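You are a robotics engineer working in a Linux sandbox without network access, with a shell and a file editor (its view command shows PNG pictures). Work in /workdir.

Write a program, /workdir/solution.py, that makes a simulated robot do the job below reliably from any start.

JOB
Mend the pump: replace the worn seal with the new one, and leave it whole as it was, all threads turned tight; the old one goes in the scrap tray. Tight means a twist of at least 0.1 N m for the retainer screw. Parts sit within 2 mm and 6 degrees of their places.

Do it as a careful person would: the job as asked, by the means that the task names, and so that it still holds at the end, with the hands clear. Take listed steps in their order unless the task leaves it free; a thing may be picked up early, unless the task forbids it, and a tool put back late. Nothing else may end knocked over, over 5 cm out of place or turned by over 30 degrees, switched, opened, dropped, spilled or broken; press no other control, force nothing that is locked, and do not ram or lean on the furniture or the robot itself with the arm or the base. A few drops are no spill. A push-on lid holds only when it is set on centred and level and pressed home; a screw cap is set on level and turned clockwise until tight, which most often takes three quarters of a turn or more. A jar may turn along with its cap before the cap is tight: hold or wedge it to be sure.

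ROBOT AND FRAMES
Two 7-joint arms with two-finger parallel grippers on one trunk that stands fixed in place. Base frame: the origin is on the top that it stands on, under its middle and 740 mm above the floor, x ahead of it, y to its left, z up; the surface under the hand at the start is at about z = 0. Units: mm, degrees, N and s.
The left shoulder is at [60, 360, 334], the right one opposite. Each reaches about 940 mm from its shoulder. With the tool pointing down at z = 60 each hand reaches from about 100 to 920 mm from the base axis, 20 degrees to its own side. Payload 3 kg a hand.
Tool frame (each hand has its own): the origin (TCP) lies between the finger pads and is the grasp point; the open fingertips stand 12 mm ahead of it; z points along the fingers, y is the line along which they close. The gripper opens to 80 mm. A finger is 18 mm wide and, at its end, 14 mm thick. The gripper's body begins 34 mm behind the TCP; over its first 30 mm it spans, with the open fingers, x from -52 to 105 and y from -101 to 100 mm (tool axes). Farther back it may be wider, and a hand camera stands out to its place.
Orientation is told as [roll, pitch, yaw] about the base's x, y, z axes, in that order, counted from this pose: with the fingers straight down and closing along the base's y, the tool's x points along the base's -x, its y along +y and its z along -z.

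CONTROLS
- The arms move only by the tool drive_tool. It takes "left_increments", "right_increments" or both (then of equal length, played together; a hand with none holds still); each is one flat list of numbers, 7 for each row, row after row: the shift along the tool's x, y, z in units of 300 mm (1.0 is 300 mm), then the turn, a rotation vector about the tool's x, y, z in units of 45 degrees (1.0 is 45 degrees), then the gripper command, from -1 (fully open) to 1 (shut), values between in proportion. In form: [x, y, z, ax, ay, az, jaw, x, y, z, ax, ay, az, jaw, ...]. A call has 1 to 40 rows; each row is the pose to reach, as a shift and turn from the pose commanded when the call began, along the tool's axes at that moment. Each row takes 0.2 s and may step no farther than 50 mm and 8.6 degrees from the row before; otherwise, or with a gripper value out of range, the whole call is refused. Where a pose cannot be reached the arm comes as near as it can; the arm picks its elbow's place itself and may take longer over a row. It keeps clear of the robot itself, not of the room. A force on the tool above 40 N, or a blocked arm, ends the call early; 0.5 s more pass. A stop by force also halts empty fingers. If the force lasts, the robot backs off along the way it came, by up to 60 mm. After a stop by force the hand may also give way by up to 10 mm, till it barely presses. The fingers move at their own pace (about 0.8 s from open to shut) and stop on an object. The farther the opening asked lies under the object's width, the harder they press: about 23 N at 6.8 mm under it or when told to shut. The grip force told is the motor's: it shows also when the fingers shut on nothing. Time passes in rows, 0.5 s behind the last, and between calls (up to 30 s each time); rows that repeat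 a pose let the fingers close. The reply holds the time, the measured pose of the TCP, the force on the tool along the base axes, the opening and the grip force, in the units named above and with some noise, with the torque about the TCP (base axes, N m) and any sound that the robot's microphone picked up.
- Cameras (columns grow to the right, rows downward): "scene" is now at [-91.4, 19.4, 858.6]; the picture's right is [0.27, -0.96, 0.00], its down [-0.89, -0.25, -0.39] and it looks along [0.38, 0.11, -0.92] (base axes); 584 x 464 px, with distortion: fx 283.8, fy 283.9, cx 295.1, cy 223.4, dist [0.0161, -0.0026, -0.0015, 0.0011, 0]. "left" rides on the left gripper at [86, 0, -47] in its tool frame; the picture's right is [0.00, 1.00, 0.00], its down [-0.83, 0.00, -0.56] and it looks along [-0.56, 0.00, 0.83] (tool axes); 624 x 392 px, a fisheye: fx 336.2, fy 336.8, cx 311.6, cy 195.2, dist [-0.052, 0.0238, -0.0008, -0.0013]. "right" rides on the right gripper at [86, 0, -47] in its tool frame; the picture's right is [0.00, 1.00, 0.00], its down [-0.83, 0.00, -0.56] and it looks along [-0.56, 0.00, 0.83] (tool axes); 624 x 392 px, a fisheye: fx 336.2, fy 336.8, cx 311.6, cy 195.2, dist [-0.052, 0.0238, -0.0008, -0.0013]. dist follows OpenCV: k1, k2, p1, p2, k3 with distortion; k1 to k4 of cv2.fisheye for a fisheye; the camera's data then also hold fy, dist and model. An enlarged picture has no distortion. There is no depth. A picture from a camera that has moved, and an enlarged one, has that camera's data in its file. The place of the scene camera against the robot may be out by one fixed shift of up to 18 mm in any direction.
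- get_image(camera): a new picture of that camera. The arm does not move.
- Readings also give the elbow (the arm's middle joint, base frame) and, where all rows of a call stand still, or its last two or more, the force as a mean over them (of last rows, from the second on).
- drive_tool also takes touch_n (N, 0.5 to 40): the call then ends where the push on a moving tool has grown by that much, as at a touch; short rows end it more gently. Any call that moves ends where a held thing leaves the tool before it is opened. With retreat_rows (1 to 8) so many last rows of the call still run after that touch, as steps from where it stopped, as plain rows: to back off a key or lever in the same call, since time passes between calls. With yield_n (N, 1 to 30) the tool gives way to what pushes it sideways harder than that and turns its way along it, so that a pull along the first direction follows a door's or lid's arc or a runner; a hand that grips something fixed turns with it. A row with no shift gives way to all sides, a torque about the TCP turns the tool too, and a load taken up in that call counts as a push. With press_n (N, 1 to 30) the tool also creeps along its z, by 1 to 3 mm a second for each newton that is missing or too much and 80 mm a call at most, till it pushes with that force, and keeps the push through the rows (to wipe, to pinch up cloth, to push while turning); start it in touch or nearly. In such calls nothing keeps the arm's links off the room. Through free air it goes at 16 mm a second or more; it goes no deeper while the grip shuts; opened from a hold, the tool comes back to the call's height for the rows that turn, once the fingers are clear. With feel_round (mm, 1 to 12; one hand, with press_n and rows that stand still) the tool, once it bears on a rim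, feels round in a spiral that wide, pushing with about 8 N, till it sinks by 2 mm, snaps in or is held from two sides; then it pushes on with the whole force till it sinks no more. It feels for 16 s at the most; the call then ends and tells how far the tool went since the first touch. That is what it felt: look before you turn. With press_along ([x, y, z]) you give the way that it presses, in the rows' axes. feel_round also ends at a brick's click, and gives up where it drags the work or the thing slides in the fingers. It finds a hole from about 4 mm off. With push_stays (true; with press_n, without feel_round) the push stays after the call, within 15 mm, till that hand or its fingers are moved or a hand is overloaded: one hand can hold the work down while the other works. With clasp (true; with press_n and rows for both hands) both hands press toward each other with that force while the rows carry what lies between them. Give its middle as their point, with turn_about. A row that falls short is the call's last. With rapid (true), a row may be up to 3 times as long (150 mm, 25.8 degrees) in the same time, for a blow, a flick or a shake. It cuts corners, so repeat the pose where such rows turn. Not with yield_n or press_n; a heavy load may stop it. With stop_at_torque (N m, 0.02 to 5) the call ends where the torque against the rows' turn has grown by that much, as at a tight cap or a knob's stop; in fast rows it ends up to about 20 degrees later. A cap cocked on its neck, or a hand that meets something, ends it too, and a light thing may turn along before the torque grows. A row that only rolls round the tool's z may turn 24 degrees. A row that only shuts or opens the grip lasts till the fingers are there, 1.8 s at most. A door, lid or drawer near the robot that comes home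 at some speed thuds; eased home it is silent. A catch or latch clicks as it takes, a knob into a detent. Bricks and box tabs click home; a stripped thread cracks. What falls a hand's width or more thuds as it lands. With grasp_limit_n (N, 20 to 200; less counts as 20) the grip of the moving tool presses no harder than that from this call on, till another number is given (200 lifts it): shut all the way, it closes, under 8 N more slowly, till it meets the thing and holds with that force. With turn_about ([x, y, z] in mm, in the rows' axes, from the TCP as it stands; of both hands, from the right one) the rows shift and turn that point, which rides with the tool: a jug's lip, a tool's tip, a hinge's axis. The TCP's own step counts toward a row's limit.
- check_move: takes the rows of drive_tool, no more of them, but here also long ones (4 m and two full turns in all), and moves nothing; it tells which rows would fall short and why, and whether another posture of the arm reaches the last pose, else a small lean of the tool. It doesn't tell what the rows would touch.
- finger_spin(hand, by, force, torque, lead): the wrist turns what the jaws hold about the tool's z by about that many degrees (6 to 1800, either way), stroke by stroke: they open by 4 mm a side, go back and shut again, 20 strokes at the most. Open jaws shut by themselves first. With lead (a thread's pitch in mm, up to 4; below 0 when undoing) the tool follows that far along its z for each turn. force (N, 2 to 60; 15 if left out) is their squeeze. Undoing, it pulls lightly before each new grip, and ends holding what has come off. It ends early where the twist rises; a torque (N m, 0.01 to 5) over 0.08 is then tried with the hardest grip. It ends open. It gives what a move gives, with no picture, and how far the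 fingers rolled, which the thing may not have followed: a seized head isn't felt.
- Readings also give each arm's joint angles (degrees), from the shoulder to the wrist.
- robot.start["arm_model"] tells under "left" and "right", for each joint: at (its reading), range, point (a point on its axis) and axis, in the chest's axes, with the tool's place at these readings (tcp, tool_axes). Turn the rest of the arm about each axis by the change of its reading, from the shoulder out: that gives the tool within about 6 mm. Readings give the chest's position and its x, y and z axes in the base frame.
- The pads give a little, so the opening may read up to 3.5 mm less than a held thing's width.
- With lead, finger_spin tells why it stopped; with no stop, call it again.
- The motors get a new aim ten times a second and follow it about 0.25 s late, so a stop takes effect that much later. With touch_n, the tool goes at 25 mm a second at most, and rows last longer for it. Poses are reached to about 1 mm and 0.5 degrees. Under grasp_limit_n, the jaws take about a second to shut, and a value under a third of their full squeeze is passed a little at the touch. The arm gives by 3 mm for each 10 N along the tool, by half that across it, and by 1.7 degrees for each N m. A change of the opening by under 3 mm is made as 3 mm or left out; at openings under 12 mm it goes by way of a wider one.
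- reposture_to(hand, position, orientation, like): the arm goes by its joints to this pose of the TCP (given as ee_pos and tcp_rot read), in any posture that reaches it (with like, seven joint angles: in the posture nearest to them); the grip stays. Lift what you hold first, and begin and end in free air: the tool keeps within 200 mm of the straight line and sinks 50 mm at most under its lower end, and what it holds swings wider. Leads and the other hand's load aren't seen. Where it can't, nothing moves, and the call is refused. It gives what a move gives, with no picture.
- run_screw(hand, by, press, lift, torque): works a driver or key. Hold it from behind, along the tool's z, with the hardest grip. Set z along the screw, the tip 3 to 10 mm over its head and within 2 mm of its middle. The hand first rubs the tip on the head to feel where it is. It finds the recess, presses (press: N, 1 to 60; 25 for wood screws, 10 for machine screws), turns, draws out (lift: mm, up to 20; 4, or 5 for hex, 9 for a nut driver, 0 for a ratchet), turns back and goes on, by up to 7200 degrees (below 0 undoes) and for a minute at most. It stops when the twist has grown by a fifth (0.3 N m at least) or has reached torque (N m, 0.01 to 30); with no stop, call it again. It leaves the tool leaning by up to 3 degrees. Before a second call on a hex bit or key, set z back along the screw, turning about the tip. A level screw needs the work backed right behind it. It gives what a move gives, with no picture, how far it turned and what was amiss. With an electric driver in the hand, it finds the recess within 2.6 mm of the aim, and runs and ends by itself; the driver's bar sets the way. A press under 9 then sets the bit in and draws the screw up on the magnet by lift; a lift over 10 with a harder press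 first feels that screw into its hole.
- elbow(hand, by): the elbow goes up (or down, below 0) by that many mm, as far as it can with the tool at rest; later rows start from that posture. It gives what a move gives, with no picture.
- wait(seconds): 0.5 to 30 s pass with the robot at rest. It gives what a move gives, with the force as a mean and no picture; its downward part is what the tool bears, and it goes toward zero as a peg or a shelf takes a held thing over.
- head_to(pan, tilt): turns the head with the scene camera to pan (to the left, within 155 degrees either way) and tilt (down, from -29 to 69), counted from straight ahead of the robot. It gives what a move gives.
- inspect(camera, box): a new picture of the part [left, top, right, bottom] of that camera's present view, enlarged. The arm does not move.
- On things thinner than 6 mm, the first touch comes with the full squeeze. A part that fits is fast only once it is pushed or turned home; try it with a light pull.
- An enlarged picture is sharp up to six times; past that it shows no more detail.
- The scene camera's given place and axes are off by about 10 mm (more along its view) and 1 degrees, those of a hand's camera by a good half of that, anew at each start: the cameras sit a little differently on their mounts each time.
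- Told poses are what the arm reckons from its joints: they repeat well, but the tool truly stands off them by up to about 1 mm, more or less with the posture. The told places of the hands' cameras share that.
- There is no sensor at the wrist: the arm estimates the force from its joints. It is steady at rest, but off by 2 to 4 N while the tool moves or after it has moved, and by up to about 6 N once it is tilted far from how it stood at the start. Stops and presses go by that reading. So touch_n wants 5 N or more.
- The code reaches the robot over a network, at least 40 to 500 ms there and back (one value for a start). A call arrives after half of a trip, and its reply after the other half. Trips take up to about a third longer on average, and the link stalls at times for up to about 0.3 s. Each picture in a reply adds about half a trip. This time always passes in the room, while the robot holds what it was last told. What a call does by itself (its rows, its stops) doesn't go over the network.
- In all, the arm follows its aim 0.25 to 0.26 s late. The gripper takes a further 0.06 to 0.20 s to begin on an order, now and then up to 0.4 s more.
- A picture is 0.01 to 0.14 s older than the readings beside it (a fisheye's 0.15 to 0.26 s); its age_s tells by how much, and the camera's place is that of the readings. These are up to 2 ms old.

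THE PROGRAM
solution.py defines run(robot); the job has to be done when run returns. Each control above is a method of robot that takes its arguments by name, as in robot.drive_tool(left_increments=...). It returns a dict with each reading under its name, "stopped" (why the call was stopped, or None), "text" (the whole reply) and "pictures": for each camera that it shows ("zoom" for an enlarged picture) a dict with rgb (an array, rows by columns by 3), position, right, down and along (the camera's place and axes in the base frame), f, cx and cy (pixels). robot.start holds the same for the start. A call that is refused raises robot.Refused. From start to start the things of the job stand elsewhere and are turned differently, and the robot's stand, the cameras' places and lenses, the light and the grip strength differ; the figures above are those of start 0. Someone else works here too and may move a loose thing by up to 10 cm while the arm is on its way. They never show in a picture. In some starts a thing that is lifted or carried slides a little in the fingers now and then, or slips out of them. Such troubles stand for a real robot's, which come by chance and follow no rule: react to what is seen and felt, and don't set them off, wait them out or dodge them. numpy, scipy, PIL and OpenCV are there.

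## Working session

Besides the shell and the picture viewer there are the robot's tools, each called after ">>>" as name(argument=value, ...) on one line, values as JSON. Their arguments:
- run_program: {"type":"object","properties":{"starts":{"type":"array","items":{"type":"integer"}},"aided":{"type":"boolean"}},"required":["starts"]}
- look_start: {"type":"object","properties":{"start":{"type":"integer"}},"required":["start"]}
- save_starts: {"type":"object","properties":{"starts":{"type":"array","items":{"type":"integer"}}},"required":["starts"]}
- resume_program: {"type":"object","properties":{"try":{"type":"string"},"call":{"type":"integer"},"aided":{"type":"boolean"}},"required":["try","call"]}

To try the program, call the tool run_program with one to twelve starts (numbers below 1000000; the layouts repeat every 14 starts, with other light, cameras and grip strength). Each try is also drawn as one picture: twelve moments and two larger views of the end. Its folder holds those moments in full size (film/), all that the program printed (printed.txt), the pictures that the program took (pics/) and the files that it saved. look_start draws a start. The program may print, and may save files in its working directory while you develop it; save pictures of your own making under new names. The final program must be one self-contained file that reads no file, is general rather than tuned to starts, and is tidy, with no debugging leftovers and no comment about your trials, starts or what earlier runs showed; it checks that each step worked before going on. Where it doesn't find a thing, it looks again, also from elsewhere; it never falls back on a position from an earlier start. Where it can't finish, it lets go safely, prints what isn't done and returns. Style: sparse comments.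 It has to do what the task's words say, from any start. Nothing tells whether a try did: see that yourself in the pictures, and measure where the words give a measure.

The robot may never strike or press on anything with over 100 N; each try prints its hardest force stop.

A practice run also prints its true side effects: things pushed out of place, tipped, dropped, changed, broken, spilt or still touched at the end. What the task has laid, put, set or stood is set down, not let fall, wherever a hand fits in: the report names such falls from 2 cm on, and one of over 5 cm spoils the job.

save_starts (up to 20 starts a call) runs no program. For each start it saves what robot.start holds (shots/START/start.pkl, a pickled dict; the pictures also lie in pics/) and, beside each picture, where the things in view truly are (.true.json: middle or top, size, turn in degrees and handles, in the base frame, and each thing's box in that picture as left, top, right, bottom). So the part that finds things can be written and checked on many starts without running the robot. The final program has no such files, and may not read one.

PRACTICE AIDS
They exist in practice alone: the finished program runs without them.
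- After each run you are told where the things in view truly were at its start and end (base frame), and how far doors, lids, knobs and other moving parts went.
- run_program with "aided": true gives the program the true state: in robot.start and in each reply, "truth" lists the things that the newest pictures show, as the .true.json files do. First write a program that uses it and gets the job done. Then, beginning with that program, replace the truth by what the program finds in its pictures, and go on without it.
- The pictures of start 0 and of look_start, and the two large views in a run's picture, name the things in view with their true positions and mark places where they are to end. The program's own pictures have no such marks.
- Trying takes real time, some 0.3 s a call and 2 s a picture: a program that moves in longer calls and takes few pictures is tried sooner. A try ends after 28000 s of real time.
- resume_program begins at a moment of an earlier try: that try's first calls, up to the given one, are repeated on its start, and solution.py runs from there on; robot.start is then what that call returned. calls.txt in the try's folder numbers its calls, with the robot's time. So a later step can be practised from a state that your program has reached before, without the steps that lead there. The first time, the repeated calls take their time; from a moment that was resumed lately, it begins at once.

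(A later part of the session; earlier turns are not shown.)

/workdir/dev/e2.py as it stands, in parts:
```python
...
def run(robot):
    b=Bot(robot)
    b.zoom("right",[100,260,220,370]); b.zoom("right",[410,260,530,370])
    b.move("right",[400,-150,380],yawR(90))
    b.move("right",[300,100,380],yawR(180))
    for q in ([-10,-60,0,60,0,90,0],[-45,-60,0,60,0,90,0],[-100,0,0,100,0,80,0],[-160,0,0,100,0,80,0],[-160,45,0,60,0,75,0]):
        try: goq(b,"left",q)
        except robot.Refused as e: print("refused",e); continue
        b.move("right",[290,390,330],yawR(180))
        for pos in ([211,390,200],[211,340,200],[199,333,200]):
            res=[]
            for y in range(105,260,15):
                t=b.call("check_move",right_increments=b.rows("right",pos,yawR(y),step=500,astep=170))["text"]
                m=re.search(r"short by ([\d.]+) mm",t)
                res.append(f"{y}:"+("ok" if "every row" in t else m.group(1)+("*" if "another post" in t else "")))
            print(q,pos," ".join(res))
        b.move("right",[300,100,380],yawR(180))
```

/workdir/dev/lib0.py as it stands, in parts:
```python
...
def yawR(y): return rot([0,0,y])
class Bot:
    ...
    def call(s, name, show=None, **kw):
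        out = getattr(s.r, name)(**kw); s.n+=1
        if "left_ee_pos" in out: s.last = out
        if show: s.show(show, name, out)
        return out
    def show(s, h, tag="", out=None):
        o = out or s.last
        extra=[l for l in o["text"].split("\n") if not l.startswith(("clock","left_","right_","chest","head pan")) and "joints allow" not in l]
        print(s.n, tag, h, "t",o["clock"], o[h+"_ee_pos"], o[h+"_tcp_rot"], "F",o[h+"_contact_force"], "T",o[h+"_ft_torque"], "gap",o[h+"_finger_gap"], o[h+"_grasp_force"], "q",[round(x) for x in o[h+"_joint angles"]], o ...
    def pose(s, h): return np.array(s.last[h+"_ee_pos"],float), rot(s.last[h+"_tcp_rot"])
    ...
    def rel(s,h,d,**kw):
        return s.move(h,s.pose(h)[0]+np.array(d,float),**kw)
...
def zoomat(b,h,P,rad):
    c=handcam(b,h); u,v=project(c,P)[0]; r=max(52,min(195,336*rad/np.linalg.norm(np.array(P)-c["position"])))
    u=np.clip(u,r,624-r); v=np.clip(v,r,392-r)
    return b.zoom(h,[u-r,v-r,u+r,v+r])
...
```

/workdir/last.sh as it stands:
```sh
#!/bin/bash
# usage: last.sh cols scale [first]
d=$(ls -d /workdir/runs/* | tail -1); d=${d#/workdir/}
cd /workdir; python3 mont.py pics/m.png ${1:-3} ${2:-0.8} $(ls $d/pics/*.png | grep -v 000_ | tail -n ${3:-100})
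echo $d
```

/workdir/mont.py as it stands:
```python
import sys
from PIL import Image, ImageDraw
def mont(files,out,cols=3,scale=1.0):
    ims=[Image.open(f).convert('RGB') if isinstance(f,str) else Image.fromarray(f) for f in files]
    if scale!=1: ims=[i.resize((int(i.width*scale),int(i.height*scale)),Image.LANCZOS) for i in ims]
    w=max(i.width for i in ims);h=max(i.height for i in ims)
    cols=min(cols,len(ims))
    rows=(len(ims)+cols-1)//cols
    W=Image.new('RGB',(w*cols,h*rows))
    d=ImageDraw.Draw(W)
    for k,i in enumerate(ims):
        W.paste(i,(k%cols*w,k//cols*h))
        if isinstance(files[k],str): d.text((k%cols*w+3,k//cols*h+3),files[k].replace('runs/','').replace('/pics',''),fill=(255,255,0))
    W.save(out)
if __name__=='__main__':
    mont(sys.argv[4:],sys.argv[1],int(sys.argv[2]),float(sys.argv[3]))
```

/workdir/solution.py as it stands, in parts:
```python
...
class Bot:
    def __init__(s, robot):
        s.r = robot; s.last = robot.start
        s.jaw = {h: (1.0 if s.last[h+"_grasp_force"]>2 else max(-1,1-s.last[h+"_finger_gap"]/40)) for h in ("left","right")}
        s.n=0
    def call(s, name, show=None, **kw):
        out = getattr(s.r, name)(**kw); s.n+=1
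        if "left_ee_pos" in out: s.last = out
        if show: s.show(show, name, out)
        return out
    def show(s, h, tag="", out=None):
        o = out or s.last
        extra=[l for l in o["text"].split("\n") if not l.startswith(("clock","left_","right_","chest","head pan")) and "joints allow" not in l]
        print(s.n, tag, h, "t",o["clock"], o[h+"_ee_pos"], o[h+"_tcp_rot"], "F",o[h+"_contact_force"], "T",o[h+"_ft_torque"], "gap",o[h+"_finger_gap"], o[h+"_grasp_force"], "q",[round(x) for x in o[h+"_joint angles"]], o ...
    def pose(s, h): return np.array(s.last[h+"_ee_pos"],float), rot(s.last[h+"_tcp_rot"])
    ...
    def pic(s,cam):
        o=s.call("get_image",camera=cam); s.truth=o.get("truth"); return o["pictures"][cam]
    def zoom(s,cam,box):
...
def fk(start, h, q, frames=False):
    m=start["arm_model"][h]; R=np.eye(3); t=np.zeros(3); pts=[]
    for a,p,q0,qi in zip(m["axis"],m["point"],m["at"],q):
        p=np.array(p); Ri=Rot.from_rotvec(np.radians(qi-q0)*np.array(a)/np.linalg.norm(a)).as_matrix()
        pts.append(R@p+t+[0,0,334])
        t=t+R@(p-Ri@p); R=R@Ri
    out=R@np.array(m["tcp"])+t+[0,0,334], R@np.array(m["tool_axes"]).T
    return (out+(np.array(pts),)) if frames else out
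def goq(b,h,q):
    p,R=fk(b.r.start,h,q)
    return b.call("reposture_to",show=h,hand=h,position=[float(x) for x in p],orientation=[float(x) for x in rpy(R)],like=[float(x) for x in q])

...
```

```bash
cd /workdir; d=$(./last.sh 4 0.7); cut -c1-400 $d/printed.txt | grep -v "new seal\|finned\|tool block" | sed 's/ T \[[^]]*\]//' | head -50
```

```text
1 drive_tool left t 57.2 [279.1, -91.1, 360.5] [-0.2, 0.1, 119.7] F [-1.1, 0.2, -1.7] gap 79.7 0.2 q [57, -9, 7, 125, 1, 64, -177] None []
2 drive_tool left t 61.2 [448.8, 135.1, 468.0] [0.0, 0.1, -129.7] F [0.4, -1.8, 0.5] gap 79.7 0.1 q [35, -20, -4, 120, -2, 80, -98] None []
3 drive_tool left t 64.4 [100.0, 351.8, 629.1] [-35.1, 30.0, -68.0] F [-1.7, 1.2, -1.8] gap 79.7 0.1 q [12, -50, 1, 115, -1, 160, -47] None []
4 reposture_to left t 65.4 [99.4, 351.6, 629.1] [-35.3, 30.1, -67.7] F [-1.5, 0.9, -2.3] gap 79.7 0.1 q [12, -50, 1, 115, -1, 160, -47] None []
5 drive_tool right t 70.5 [299.3, 25.0, 355.3] [0.1, 0.2, 165.3] F [1.6, -1.9, 1.0] gap 79.9 0.1 q [54, -17, 4, 134, 1, 64, -108] None []
6 drive_tool right t 73.2 [213.0, 390.6, 280.5] [0.0, -0.1, 179.8] F [-0.9, -2.6, -1.1] gap 79.9 0.0 q [72, 47, 10, 57, -8, 77, -98] None []
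8 drive_tool right t 77.8 [211.2, 389.9, 198.3] [0.1, 0.0, -179.9] F [0.3, -0.8, 0.0] gap 79.9 0.1 q [45, 69, 67, 61, -60, 82, -80] None []
9 drive_tool right t 79.6 [211.3, 389.9, 198.3] [0.1, 0.0, -179.9] F [0.2, -1.1, 0.0] gap 42.0 44.2 q [45, 69, 67, 61, -60, 82, -80] None []
11 drive_tool right t 82.7 [210.8, 389.8, 278.7] [0.1, 0.0, -179.9] F [0.4, -0.5, -3.5] gap 42.0 43.5 q [48, 64, 68, 54, -56, 89, -83] None []
12 drive_tool right t 86.4 [190.4, -40.2, 358.5] [0.1, 0.0, -179.9] F [0.6, -0.5, -1.7] gap 42.0 43.9 q [-42, 70, 129, 146, -47, 93, -68] None []
14 drive_tool right t 88.6 [190.8, -39.7, 348.5] [-0.2, -0.1, 179.8] F [0.2, -0.9, -2.3] gap 42.0 44.1 q [-42, 70, 128, 147, -48, 92, -68] None []
     seal retainer [[190.0, -40.0, 139.0], -90.0, 0]
     retainer screw [[190.0, -40.0, 137.0], -90.0, 0]
     worn seal [[190.0, -40.0, 134.0], -90.0, 0]
     electric cross screwdriver [[190.0, -40.0, 309.0], -90.0, 1]
     way bar (green end pushed in: it [[195.0, -39.0, 259.0], -5.0]
     electric cross screwdriver shaft [[190.0, -39.0, 205.0], -0.0]
16 drive_tool right t 91.6 [191.4, -40.3, 340.2] [0.0, 0.0, 179.8] F [1.3, -0.8, -1.9] gap 42.0 43.7 q [-42, 70, 127, 148, -49, 91, -68] stopped in row 10 (right hand): the force on the tool changed by as much as was asked; the commanded pose now lies on the row's line, as far along as the tool got ["stopped in row 10 (right hand): the force on the tool changed by as much as
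17 drive_tool right t 96.3 [191.4, -39.7, 345.4] [0.1, 0.0, 179.7] F [1.8, -3.3, 12.3] gap 42.0 44.1 q [-42, 70, 127, 147, -48, 91, -68] None []
18 drive_tool right t 101.0 [191.3, -39.3, 345.4] [0.2, 0.0, 179.8] F [2.2, -3.6, 10.2] gap 42.0 43.6 q [-42, 70, 127, 147, -48, 92, -68] None []
     seal retainer [[190.0, -40.0, 139.0], -90.0, 0]
     retainer screw [[190.0, -40.0, 143.0], -51.0, 0]
     worn seal [[190.0, -40.0, 134.0], -90.0, 0]
     electric cross screwdriver [[191.0, -39.0, 306.0], -90.0, 0]
     way bar (green end pushed in: it [[196.0, -39.0, 256.0], -5.0]
     electric cross screwdriver shaft [[190.0, -39.0, 202.0], 5805.8]
20 drive_tool right t 105.7 [190.7, -40.3, 374.6] [-0.3, 0.0, 179.8] F [-0.2, -2.0, -2.4] gap 42.0 44.1 q [-41, 70, 130, 144, -46, 94, -68] None []
     seal retainer [[190.0, -40.0, 139.0], -90.0, 0]
     retainer screw [[190.0, -40.0, 143.0], 73.0, 0]
     worn seal [[190.0, -40.0, 134.0], -90.0, 0]
     electric cross screwdriver [[190.0, -40.0, 335.0], -90.0, 1]
     way bar (green end pushed in: it [[195.0, -40.0, 285.0], -5.0]
     electric cross screwdriver shaft [[189.0, -39.0, 231.0], 6283.1]
22 drive_tool right t 109.9 [480.3, -400.4, 380.8] [-0.1, 0.1, 90.1] F [-0.1, -1.2, -2.5] gap 42.0 44.6 q [-91, 81, 123, 130, -61, 108, -44] None []
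24 drive_tool left t 113.3 [449.5, 135.0, 467.2] [-0.1, -0.2, -130.1] F [-0.5, 2.4, 1.0] gap 79.7 0.1 q [38, -20, -6, 120, -2, 80, -98] None []
25 drive_tool left t 117.2 [205.6, -37.5, 280.0] [-0.2, -0.2, 119.8] F [0.9, 0.0, -0.9] gap 79.7 0.1 q [66, -18, 4, 146, 1, 52, -171] None []
26 drive_tool left t 118.5 [189.7, -40.2, 200.3] [0.0, 0.1, 120.0] F [-0.6, -0.9, 0.6] gap 39.8 0.1 q [67, -9, 5, 151, 1, 38, -169] None []
29 drive_tool left t 122.3 [190.2, -40.2, 151.1] [0.0, 0.1, 120.0] F [0.5, -1.3, 0.5] gap 39.8 0.0 q [66, -2, 6, 152, 0, 29, -168] None []
30 drive_tool left t 124.2 [190.1, -40.4, 151.0] [0.0, 0.1, 120.5] F [1.2, -1.4, 0.0] gap 25.4 17.0 q [66, -2, 6, 152, 0, 29, -168] None []
31 drive_tool left t 126.7 [190.4, -39.6, 176.0] [0.0, 0.1, 120.5] F [0.7, -1.5, -1.4] gap 25.4 17.2 q [66, -6, 6, 152, 1, 34, -168] None []
     seal retainer [[191.0, -39.0, 164.0], -90.0, 0]
     retainer screw [[190.0, -40.0, 162.0], 73.0, 0]
     worn seal [[191.0, -39.0, 157.0], -90.0, 7]
     electric cross screwdriver [[480.0, -400.0, 341.0], -180.0, 0]
     way bar (green end pushed in: it [[480.0, -404.0, 291.0], -5.0]
     electric cross screwdriver shaft [[480.0, -399.0, 238.0], 6283.1]
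33 drive_tool left t 129.0 [339.8, -70.5, 179.9] [0.2, -0.2, 119.7] F [0.8, 0.1, -0.9] gap 25.4 16.6 q [57, 7, 0, 134, 0, 39, -184] None []
34 drive_tool left t 130.7 [340.7, -70.0, 30.0] [-0.2, 0.2, 120.2] F [1.1, 0.1, 0.2] gap 25.4 17.4 q [57, 28, 0, 133, 0, 19, -183] None []
35 drive_tool left t 133.2 [341.1, -70.6, 20.8] [-0.2, 0.2, 120.2] F [-0.3, -0.1, 0.6] gap 25.4 17.7 q [57, 30, 0, 132, 0, 18, -183] stopped in row 9 (left hand): the force on the tool changed by as much as was asked; the commanded pose now lies on the row's line, as far along as the tool got ["stopped in row 9 (left hand): the force on the tool changed by as much as was aske
36 drive_tool left t 134.6 [341.1, -70.7, 20.7] [-0.2, 0.2, 120.2] F [0.2, -0.5, -0.2] gap 60.5 0.1 q [57, 30, 0, 132, 0, 18, -183] None []
```

View /workdir/pics/m.png

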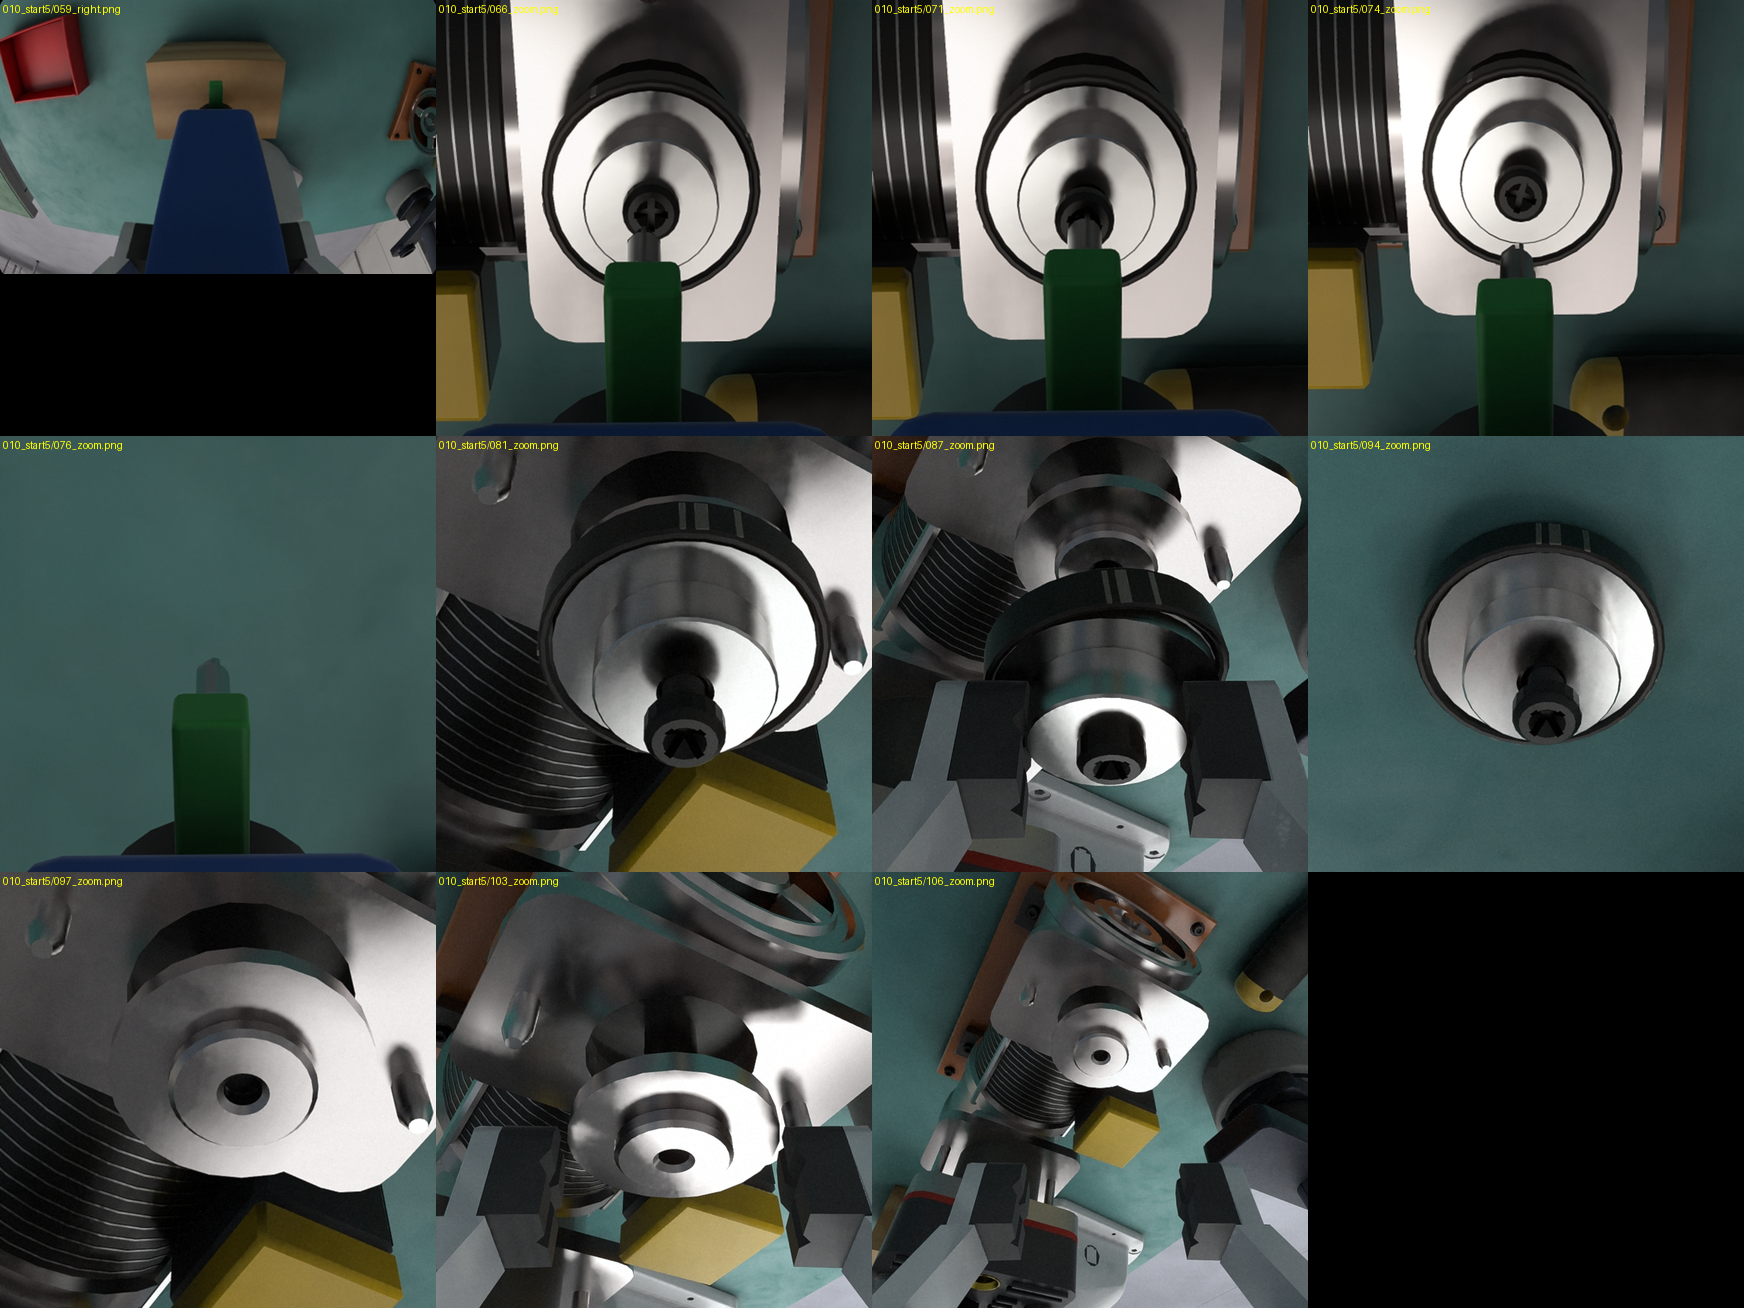

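```bash
cd /workdir && grep -n "124.2\|134.6\|101.0" runs/010_start5/calls.txt; cat >> dev/lib0.py <<'EOF'
def tt(b,*names):
    T=b.last.get("truth") or []
    print("     ",[(t["name"][-8:],t["centre"],t.get("tilt"),t.get("now",t.get("yaw")),t.get("foot_top_z")) for t in T if any(n in t["name"] for n in names)])
EOF
python3 - <<'EOF'
s=open('/workdir/dev/lib0.py').read()
s=s.replace('''o["stopped"], extra)''','''str(o["stopped"] or "")[:70], [e for e in extra if not e.startswith("stopped in")] or "")''').replace(''' "T",o[h+"_ft_torque"],''','')
open('/workdir/dev/lib0.py','w').write(s)
EOF
cat > dev/e7.py <<'EOF'
def main(robot):
    b=Bot(robot); L=yawR(120)
    tt(b,"retainer","worn")
    for k in range(6):
        b.rel("left",[0,0,2],step=0.5); tt(b,"seal retainer","worn")
    zoomat(b,"left",[190,-40,140],30)
    b.rel("left",[0,0,15],step=2); tt(b,"seal retainer","worn")
    zoomat(b,"left",[190,-40,145],40)
    b.call("wait",seconds=3); tt(b,"seal retainer","worn")
EOF
cat dev/lib0.py dev/e7.py > solution.py
```

```text
54:54 101.0 s drive_tool
66:66 124.2 s drive_tool
72:72 134.6 s drive_tool
```

>>> resume_program(try="010_start5", call=66, aided=true)

```text
start 5: the program ran to its end; ended at 140 s after 10 calls; force stops 0; side effects: rs retainer is still touched; rs block power is still touched; picture: runs/011_start5/film.png
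truly, at the start (base frame, mm): new seal middle [250.0, -260.0, 20.0], turned -90.0 degrees; finned cylinder middle [190.0, -40.0, 134.0], turned -90.0 degrees; scrap tray top [250.0, 600.0, 4.0], turned -180.0 degrees; cup seal leaflet middle [574.0, 384.0, 133.0], turned -91.0 degrees; electric cross screwdriver middle [211.0, 390.0, 159.0], turned -90.0 degrees; way bar (green end pushed in: it drives in; red: o middle [216.0, 390.0, 108.0], slid to -5.0 (shut -5.0, open 5.0); electric cross screwdriver shaft middle [210.0, 390.0, 55.0], turned to -0.0 degrees (shut 0.0, open 360.0)
truly, at the end (base frame, mm): new seal middle [250.0, -260.0, 20.0], turned -90.0 degrees; seal retainer middle [191.0, -39.0, 166.0], turned -90.0 degrees; finned cylinder middle [381.0, -230.0, 24.0], turned -90.0 degrees; retainer screw middle [191.0, -40.0, 164.0], turned 73.0 degrees; worn seal middle [191.0, -40.0, 134.0], turned -90.0 degrees; scrap tray top [250.0, 600.0, 4.0], turned -180.0 degrees; electric cross screwdriver middle [480.0, -399.0, 341.0], turned -180.0 degrees; way bar (green end pushed in: it drives in; red: o middle [480.0, -404.0, 291.0], slid to -5.0 (shut -5.0, open 5.0); returned twin pump middle [181.0, 20.0, 120.0], turned -90.0 degrees; electric cross screwdriver shaft middle [480.0, -399.0, 238.0], turned to 6283.1 degrees (shut 0.0, open 360.0); cross screwdriver middle [74.0, -158.0, 15.0], turned -90.0 degrees
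truly, parts that move: way bar (green end pushed in: it drives in; red: o slides from -5 (shut) to 5 (open) mm: -5 at the start, -5 to -5 on the way, -5 at the end; electric cross screwdriver shaft turns from 0 (shut) to 360 (open) degrees: -0 at the start, -0 to 6283.1 on the way, 6283.1 at the end
      [('retainer', [191.0, -40.0, 139.0], 0, -90.0, [131.0, 147.0]), ('er screw', [190.0, -40.0, 143.0], 0, 73.0, [130.0, 156.0]), ('orn seal', [191.0, -40.0, 134.0], 0, -90.0, [130.0, 138.0])]
1 drive_tool left t 125.7 [190.0, -40.2, 152.7] [0.0, 0.1, 120.5] F [1.2, -1.1, -0.6] gap 25.4 17.2 q [66, -2, 6, 152, 0, 29, -168]  
      [('retainer', [190.0, -40.0, 141.0], 0, -90.0, [133.0, 148.0]), ('orn seal', [190.0, -40.0, 135.0], 3, -90.0, [130.0, 140.0])]
2 drive_tool left t 127.2 [190.0, -40.1, 154.7] [0.1, 0.1, 120.5] F [0.7, -2.6, -0.1] gap 25.4 17.4 q [66, -2, 6, 152, 0, 30, -168]  
      [('retainer', [191.0, -40.0, 143.0], 0, -90.0, [135.0, 150.0]), ('orn seal', [190.0, -40.0, 136.0], 6, -90.0, [129.0, 143.0])]
3 drive_tool left t 128.8 [190.1, -40.0, 156.4] [0.0, 0.1, 120.5] F [1.4, -1.1, 0.1] gap 25.4 17.7 q [66, -3, 6, 152, 1, 30, -168]  
      [('retainer', [191.0, -40.0, 144.0], 0, -90.0, [137.0, 152.0]), ('orn seal', [190.0, -40.0, 138.0], 6, -89.0, [131.0, 144.0])]
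4 drive_tool left t 130.3 [190.1, -40.1, 159.1] [0.0, 0.1, 120.5] F [1.4, -0.7, -1.0] gap 25.4 17.8 q [66, -3, 6, 152, 1, 30, -168]  
      [('retainer', [191.0, -40.0, 147.0], 0, -90.0, [139.0, 155.0]), ('orn seal', [191.0, -40.0, 134.0], 0, -90.0, [130.0, 138.0])]
5 drive_tool left t 131.8 [190.1, -40.1, 160.6] [0.0, 0.1, 120.5] F [0.4, -0.2, -0.3] gap 25.4 17.2 q [66, -3, 6, 152, 1, 31, -168]  
      [('retainer', [191.0, -39.0, 149.0], 0, -90.0, [141.0, 156.0]), ('orn seal', [191.0, -40.0, 134.0], 0, -90.0, [130.0, 138.0])]
6 drive_tool left t 133.3 [190.0, -39.9, 163.5] [0.0, 0.1, 120.5] F [0.5, -0.3, 0.3] gap 25.4 16.7 q [66, -4, 6, 152, 1, 31, -168]  
      [('retainer', [191.0, -39.0, 151.0], 0, -90.0, [144.0, 159.0]), ('orn seal', [191.0, -40.0, 134.0], 0, -90.0, [130.0, 138.0])]
8 drive_tool left t 136.0 [190.2, -40.0, 178.3] [0.0, 0.2, 120.5] F [-0.8, 0.5, -0.1] gap 25.4 17.6 q [66, -6, 6, 152, 1, 34, -168]  
      [('retainer', [191.0, -39.0, 166.0], 0, -90.0, [158.0, 174.0]), ('orn seal', [191.0, -40.0, 134.0], 0, -90.0, [130.0, 138.0])]
      [('retainer', [191.0, -39.0, 166.0], 0, -90.0, [158.0, 173.0]), ('orn seal', [191.0, -40.0, 134.0], 0, -90.0, [130.0, 138.0])]
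```

```bash
cd /workdir; d=$(./last.sh 4 0.9)
```

```text
(no output)
```

View /workdir/pics/m.png

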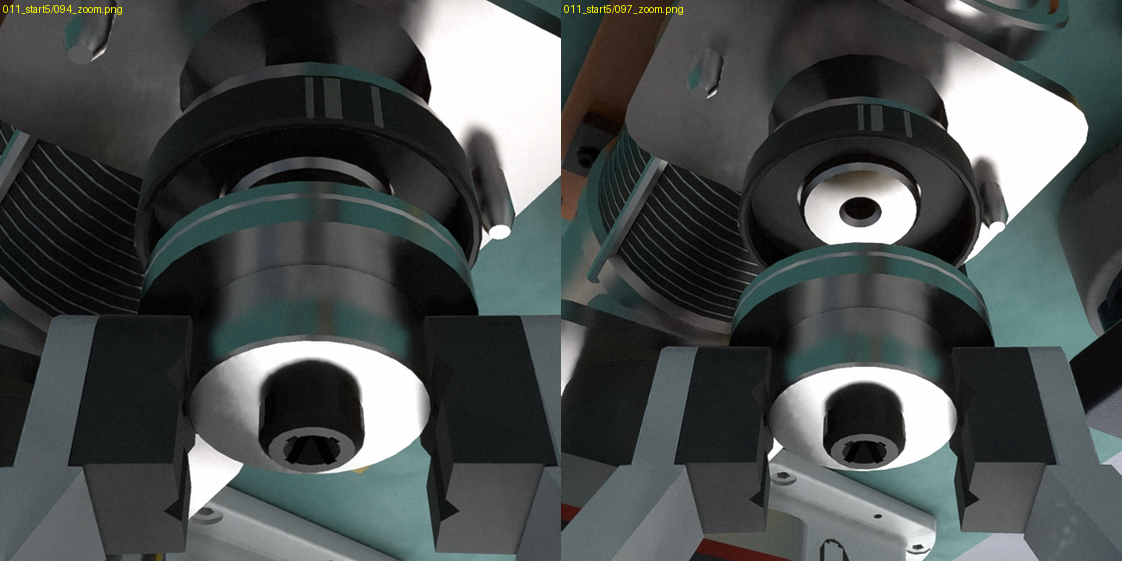

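```bash
cd /workdir && cat > dev/motion.py <<'EOF'
import numpy as np
import cv2
from scipy.optimize import least_squares
from scipy.spatial.transform import Rotation as Rot

UP = np.array([0.0, 0.0, 1.0])
DOWN = np.diag([-1.0, 1.0, -1.0])


class Trouble(Exception):
    """A step did not work and cannot be put right."""


def vec(*a):
    return np.array(a, float)


def at_height(p, z):
    return vec(p[0], p[1], z)


def heading(deg):
    return vec(np.cos(np.radians(deg)), np.sin(np.radians(deg)), 0)


def bearing(v):
    return float(np.degrees(np.arctan2(v[1], v[0])))


def wrap(deg, period=360):
    return (deg + period / 2) % period - period / 2


def frame(yaw, pitch=0.0, roll=0.0):
    return Rot.from_euler("xyz", [roll, pitch, yaw], degrees=True).as_matrix() @ DOWN


def angles(R):
    return Rot.from_matrix(R @ DOWN).as_euler("xyz", degrees=True)


class Link:
    """The robot's controls and its newest readings."""

    def __init__(self, robot):
        self.robot = robot
        self.now = robot.start

    def __call__(self, name, **args):
        reply = getattr(self.robot, name)(**args)
        if "left_ee_pos" in reply:
            self.now = reply
        return reply


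class Arm:
    def __init__(self, link, side):
        self.link, self.side = link, side
        self.model = link.robot.start["arm_model"][side]
        self.chest = vec(*link.now["chest position"])
        self.shoulder = self.chest + self.model["point"][0]
        self.opening = 80.0

    def read(self, name):
        return np.array(self.link.now[f"{self.side}_{name}"], float)

    p = property(lambda self: self.read("ee_pos"))
    R = property(lambda self: frame(*self.read("tcp_rot")[::-1]))
    q = property(lambda self: self.read("joint angles"))
    gap = property(lambda self: float(self.read("finger_gap")))

    def pose_at(self, q):
        m, R, t = self.model, np.eye(3), self.chest
        for axis, point, turn in zip(m["axis"], np.array(m["point"]), np.subtract(q, m["at"])):
            S = Rot.from_rotvec(np.radians(turn) * np.array(axis)).as_matrix()
            t, R = t + R @ (point - S @ point), R @ S
        return R @ m["tcp"] + t, Rot.from_matrix(R @ np.transpose(m["tool_axes"])).as_matrix()

    def play(self, poses, **options):
        """Sends poses as rows; returns why the move stopped, if it did."""
        poses = list(poses)
        while poses:
            p0, R0, rows = self.p, self.R, []
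            while poses and len(rows) < 40:
                turn = Rot.from_matrix(R0.T @ poses[0][1]).as_rotvec(degrees=True)
                if np.linalg.norm(turn) > 170:
                    break
                rows.append([*(R0.T @ (poses.pop(0)[0] - p0) / 300), *(turn / 45), 1 - self.opening / 40])
            reply = self.link("drive_tool", **{f"{self.side}_increments": np.ravel(rows).tolist()}, **options)
            if reply["stopped"]:
                return reply["stopped"]
            if poses and "out of reach" in reply["text"]:
                return "out of reach"
        return None

    def follow(self, way, step=40.0, rest=1, **options):
        p, R, legs = self.p, self.R, []
        for p1, R1 in way:
            turn = Rot.from_matrix(R.T @ R1).as_rotvec()
            rows = max(np.linalg.norm(p1 - p) / step, np.degrees(np.linalg.norm(turn)) / 7.5, 1e-3)
            legs.append((p, R, p1 - p, turn, rows))
            p, R = p1, R1
        ends = np.cumsum([0] + [leg[4] for leg in legs])
        pace = np.ones(int(np.ceil(ends[-1])))
        if step > 10 and ends[-1] > 1:
            pace = np.r_[0.5, pace[1:], 0.5]
        poses = []
        for s in np.cumsum(pace) / pace.sum() * ends[-1]:
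            k = int(np.clip(np.searchsorted(ends, s) - 1, 0, len(legs) - 1))
            p, R, shift, turn, rows = legs[k]
            u = (s - ends[k]) / rows
            poses.append((p + shift * u, R @ Rot.from_rotvec(turn * u).as_matrix()))
        return self.play(poses + poses[-1:] * rest, **options)

    def go(self, p, R=None, **options):
        return self.follow([(np.array(p, float), self.R if R is None else R)], **options)

    def rise(self, by, **options):
        return self.go(self.p + UP * by, **options)

    def settle(self, p, R, within=0.4, tries=3):
        for _ in range(tries):
            if np.linalg.norm(self.p - p) < within:
                break
            self.go(p, R, step=8, rest=0)

    def grip(self, opening, **options):
        self.opening = opening
        self.play([(self.p, self.R)], **options)

    def press(self, force, seconds, **options):
        return self.play([(self.p, self.R)] * round(seconds * 5), press_n=force, **options)

    def joint_way(self, *postures):
        q, way = self.q, []
        for q1 in np.array(postures, float):
            way += [self.pose_at(q + (q1 - q) * k / 8) for k in range(1, 9)]
            q = q1
        return way

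    def reposture(self, q):
        p, R = self.pose_at(q)
        self.link("reposture_to", hand=self.side, position=p.tolist(), orientation=angles(R).tolist(),
                  like=[float(a) for a in q])
EOF
cat > dev/debug.py <<'EOF'

# ---- development only
import traceback, pickle
_call = Link.__call__
DBG = dict(n=0, truth={}, prev={})
def _logged(self, name, **args):
    DBG["n"] += 1
    try:
        o = _call(self, name, **args)
    except self.robot.Refused as e:
        print(DBG["n"], name, "REFUSED", e); raise
    for t in o.get("truth") or []:
        DBG["truth"][t["name"]] = t
    h = args.get("hand") or ("left" if "left_increments" in args else "right" if "right_increments" in args else None)
    if h and name != "check_move":
        extra = [l[:160] for l in o["text"].split("\n") if not l.startswith(("clock","left_","right_","chest","head pan","stopped in","stops so far")) and "joints allow" not in l]
        opts = {k: v for k, v in args.items() if not k.endswith("increments") and k not in ("hand","position","orientation","like")}
        print(DBG["n"], name[:5], h[0], o["clock"], o[h+"_ee_pos"], o[h+"_tcp_rot"], "F", o[h+"_contact_force"], "Tz", o[h+"_ft_torque"][2], "g", o[h+"_finger_gap"], o[h+"_grasp_force"], "q", [round(x) for x in o[h+"_joint angles"]], opts or "", str(o["stopped"] or "")[:110], extra or "")
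    elif name in ("inspect", "get_image"):
        print(DBG["n"], name, args.get("camera"))
    ch = []
    for t in o.get("truth") or []:
        if "shaft" in t["name"]: continue
        s = (t.get("centre") or t.get("top"), t.get("yaw"), t.get("tilt")) if "now" not in t else t["now"]
        key = t["name"] + str("top" in t)
        if DBG["prev"].get(key) != s: ch.append(f"{t['name'][:14]} {s}")
        DBG["prev"][key] = s
    if ch: print("      T:", "; ".join(ch))
    return o
Link.__call__ = _logged
EOF
cat > dev/t1.py <<'EOF'

def project(pic,P):
    P=np.atleast_2d(np.array(P,float)); A=np.array([pic["right"],pic["down"],pic["along"]])
    c=(P-pic["position"])@A.T
    r=np.hypot(c[:,0],c[:,1]); t=np.arctan2(r,c[:,2]); k=pic["dist"]
    s=t*(1+k[0]*t**2+k[1]*t**4+k[2]*t**6+k[3]*t**8)/np.maximum(r,1e-9); xy=c[:,:2]*s[:,None]
    return xy*[pic["f"],pic.get("fy",pic["f"])]+[pic["cx"],pic["cy"]]
SHOTS=[]
def keep(tag,a,pic):
    SHOTS.append(dict(tag=tag,side=a.side,p=a.p,R=a.R,gap=a.gap,pic=pic,n=DBG["n"],truth=dict(DBG["truth"])))
def zoom(a,P,rad,tag):
    p,R=a.p,a.R
    c=dict(position=p+R@[86,0,-47],right=R@[0,1,0],down=R@[-.8275,0,-.5615],along=R@[-.5615,0,.8275],f=336.2,cx=311.6,cy=195.2,dist=[-0.052,0.0238,-0.0008,-0.0013])
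    u,v=project(c,P)[0]; r=max(52,min(195,336*rad/np.linalg.norm(np.array(P)-c["position"])))
    u=np.clip(u,r,624-r); v=np.clip(v,r,392-r)
    keep(tag,a,a.link("inspect",camera=a.side,box=[int(x) for x in (u-r,v-r,u+r,v+r)])["pictures"]["zoom"])
def wide(a,tag,cam=None):
    cam=cam or a.side
    keep(tag,a,a.link("get_image",camera=cam)["pictures"][cam])
def T(name):
    t=DBG["truth"][name]; return vec(*(t.get("centre") or t["top"]))
PARK=[15,-50,0,115,0,160,-45]; MID=[30,-20,0,120,0,80,-100]
def main(robot):
    link=Link(robot); L,Rt=Arm(link,"left"),Arm(link,"right")
    for t in robot.start["truth"]: DBG["truth"][t["name"]]=t
    C=at_height(T("finned cylinder"),0); W=frame(120); top=C+UP*154
    def over(a,p,R,z):
        s=a.follow([(at_height(a.p,max(z,a.p[2])),a.R),(at_height(p,max(z,p[2])),R),(p,R)])
        if s: print("!!!! carry stopped",s); wide(a,"lost"); link("wait",seconds=1); wide(a,"lost","scene"); raise Trouble(s)
    def lower(a,p,R,steps=(12,6,3)):
        for d in steps: a.go(p+UP*d,R,step=5,rest=0)
    def held(a,w,name):
        if abs(a.gap-w)>4: print("!!!! not held",name,a.gap); wide(a,"lost"); return False
        return True
    def take(name,dz,w,opening,lift,tag,rad,**grip):
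        for k in range(3):
            L.opening=min(80,w+22)
            over(L,T(name)+UP*(dz+100),W,200); wide(L,tag+"_wide")
            L.go(T(name)+UP*(dz+45),W); zoom(L,T(name),rad,tag+"_near")
            if DBG["truth"][name]["tilt"]>20: raise Trouble("tipped "+name)
            p=T(name)+UP*dz
            L.go(p+UP*4,W,step=12,rest=0); L.go(p,W,step=4,rest=0); L.settle(p,W,0.6,1)
            L.grip(opening,**grip); zoom(L,T(name),rad,tag+"_grip")
            L.rise(10,step=1.5,rest=0); L.rise(lift-10,step=6)
            zoom(L,L.p-UP*(dz+10),rad+15,tag+"_up")
            if held(L,w,name): return
        raise Trouble(name)
    def put(p,dz,opening,R=W,z=200):
        over(L,p+UP*(dz+10),R,z)
        L.go(p+UP*(dz-4),R,step=1.5,touch_n=5,rest=0)
        L.grip(opening); L.rise(50,step=12)
    def views(a,specs):
        for yaw,d,pitch,side in specs:
            R=frame(yaw,pitch); a.go(top-R@[0,side,d],R,rest=2); zoom(a,top,42,"cal")
    keep("scene",L,link("inspect",camera="scene",box=[130,120,480,400])["pictures"]["zoom"])
    Rt.go(C+[150,-100,350],frame(30))
    views(Rt,[(30,150,0,0),(90,70,0,50),(120,60,20,0),(180,70,0,0),(180,140,-15,-40)])
    AWAY=vec(450,-450,380)
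    Rt.go(AWAY,frame(60))
    L.follow(L.joint_way(MID))
    views(L,[(-90,150,0,0),(-180,140,-15,-40),(-180,70,0,0),(-240,60,20,0),(-260,70,0,50)])
    CS,RS=C+[230,-190,0],C+[160,-30,0]
    take("finned cylinder",7,57,0,55,"cyl",48,grasp_limit_n=200)
    put(CS,31,80)
    over(L,C+UP*200,W,200); zoom(L,C+UP*138,32,"stack")
    L.rise(100); L.follow(L.joint_way(MID,PARK)); L.reposture(PARK)
    Rt.follow([(vec(400,-150,380),frame(100)),(vec(280,60,350),frame(180)),(vec(250,260,330),frame(180))]); wide(Rt,"drv_wide")
    wide(Rt,"parked","scene")
    E="electric cross screwdriver"
    for k in range(3):
        D=at_height(T(E),0); G=frame(270+DBG["truth"][E]["yaw"]); Rt.opening=80
        Rt.go(D+UP*275,G); zoom(Rt,D+UP*226,45,"drv_near")
        D=at_height(T(E),0); G=frame(270+DBG["truth"][E]["yaw"])
        Rt.go(D+UP*240,G); Rt.go(D+UP*198,G,step=12); Rt.settle(D+UP*198,G,0.7,1)
        Rt.grip(0,grasp_limit_n=200); zoom(Rt,Rt.p-UP*150,45,"drv_grip")
        Rt.rise(80,step=8); zoom(Rt,Rt.p-UP*190,60,"drv_up")
        if held(Rt,42,E): break
        if DBG["truth"][E]["tilt"]>20: raise Trouble("tipped driver")
    V=frame(90)
    s=Rt.follow([(D+[15,-80,300],G),(D+[20,-160,450],G),(C+[60,100,450],frame(150))])
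    link("elbow",hand="right",by=300)
    def screw(way):
        over(Rt,C+[110,-40,400],V,400); zoom(Rt,Rt.p-UP*180,30,"tip"); wide(Rt,"drv_held")
        Rt.go(C+UP*365,V)
        tip=DBG["truth"][E+" shaft"]; tip=vec(*tip["pivot"]); off=tip-Rt.p; print("tip offset",off)
        head=DBG["truth"]["retainer screw"]; head=at_height(head["centre"],head["foot_top_z"][1])
        lower(Rt,head-off,V,(10,5)); zoom(Rt,C+UP*150,30,"aim")
        Rt.go(head-off-UP*8,V,step=1,touch_n=6,rest=0)
        for k in range(8):
            z=Rt.p[2]; Rt.press(14,2)
            if k and way*(Rt.p[2]-z)<0.3: break
        zoom(Rt,C+UP*150,30,"ran")
        Rt.rise(12,step=2,rest=0); Rt.rise(35,step=6); zoom(Rt,C+UP*160,35,"after")
    screw(+1)
    over(Rt,AWAY+[30,50,0],frame(35),380)
    L.follow(L.joint_way(MID,[70,-18,0,146,0,52,-170]))
    for k in range(4):
        take("seal retainer",12.3,25.4,0,30,"ret",32,grasp_limit_n=25)
        if T("worn seal")[2]<137: break
        print("!!!! seal came along")
        lower(L,C+UP*151,W,(18,12)); L.go(C+UP*147,W,step=1,touch_n=5); L.grip(45)
    put(RS,20,50); zoom(L,RS+UP*10,32,"ret_down")
    take("worn seal",9,42,40.5,30,"worn",32)
    L.rise(140); L.follow([(vec(360,100,310),frame(175)),(vec(400,350,310),frame(270)),(vec(280,560,310),frame(0))]); wide(L,"tray_wide")
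    Y=at_height(T("scrap tray"),4)
    L.go(Y+UP*110,frame(0)); wide(L,"tray_near")
    Y=at_height(T("scrap tray"),4)
    put(Y,13,52,frame(0),100); wide(L,"tray_done")
    L.follow([(vec(280,560,310),frame(0)),(vec(400,350,310),frame(270)),(vec(360,100,310),frame(175)),(C+UP*280,W),(C+UP*195,W)]); zoom(L,C+UP*132,32,"bare")
    take("new seal",9,42,40.5,30,"new",32)
    def fit(name,zc,dz,clear,opening,tag,rad):
        over(L,C+UP*(zc+dz+clear+18),W,200); zoom(L,L.p-UP*(dz+10),rad,tag+"_over")
        off=T(name)-L.p; print("offset",name,off); off[:2]*=np.abs(off[:2])>1.2
        p=C+UP*zc-off
        lower(L,p,W,(clear+8,clear+4,clear+1.5))
        L.go(p-UP*3,W,step=1,touch_n=6,rest=0); print("   short by",L.p[2]-p[2])
        if L.p[2]-p[2]>1.5: L.press(10,2,feel_round=3); print("   short by",L.p[2]-p[2])
        L.grip(opening); L.rise(50,step=10); zoom(L,C+UP*(zc+5),rad,tag+"_set")
    fit("new seal",134,9,6,56,"new",40)
    take("seal retainer",12.3,25.4,0,30,"ret2",32,grasp_limit_n=25)
    fit("seal retainer",138.8,12.3,12,45,"ret",40)
    S=vec(430,-170,490); az=bearing(S-L.shoulder); SR=frame(az+90); SL=frame(az,-88)
    def switch(sign):
        L.rise(max(0,300-L.p[2]))
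        over(Rt,S,SR,400)
        bar=S-UP*94
        L.follow([(bar-heading(az)*190,frame(az-90,0)),(bar-heading(az)*150,frame(az,-45)),(bar-heading(az)*70,SL)])
        L.opening=80; wide(L,"bar_far")
        p=bar-heading(az)*4; g=SR[:,0]*sign
        L.go(p+g*5,SL,step=15); wide(L,"bar_in")
        L.go(p-g*8,SL,step=5,rest=2)
        for d in (12,15,18,20.5): L.go(p-g*d,SL,step=1.5,rest=2)
        L.go(p-g*5,SL,step=5); wide(L,"bar_done")
        L.follow([(bar-heading(az)*70,SL),(bar-heading(az)*150,frame(az,-45)),(vec(420,300,450),frame(-45))])
    switch(+1)
    screw(-1)
    switch(-1)
    L.follow(L.joint_way(PARK)); L.reposture(PARK)
    Rt.follow([(C+[60,100,450],frame(150)),(D+[20,-160,450],G),(D+[15,-80,300],G),(D+UP*285,G)]); zoom(Rt,Rt.p-UP*200,70,"block")
    off=vec(*DBG["truth"][E+" shaft"]["pivot"])-Rt.p; B=at_height(T("tool block"),70)-off
    lower(Rt,B,G,(10,4)); Rt.go(B-UP*68,G,step=4,touch_n=6)
    Rt.grip(80); Rt.rise(80,step=15); wide(Rt,"drv_back")
    Rt.follow([(D+[15,-80,300],G),(C+[100,100,380],frame(150))]); link("elbow",hand="right",by=300)
    Rt.go(AWAY,frame(60))
    L.follow(L.joint_way(MID,[70,-18,0,146,0,52,-170]))
    take("finned cylinder",7,57,0,30,"cyl2",48,grasp_limit_n=200)
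    fit("finned cylinder",134,7,41,80,"cyl",55)
    L.rise(100); wide(L,"end","scene")
def run(robot):
    try: main(robot)
    except Exception: print(traceback.format_exc()[-500:])
    pickle.dump(SHOTS,open("shots.pkl","wb"))
    print("."*1500)
EOF
cat dev/motion.py dev/debug.py dev/t1.py > solution.py; python3 -c "import ast;ast.parse(open('/workdir/solution.py').read())"; df -h /workdir | tail -1
```

```text
/dev/vda        252G  1.5G   80G   2% /
```

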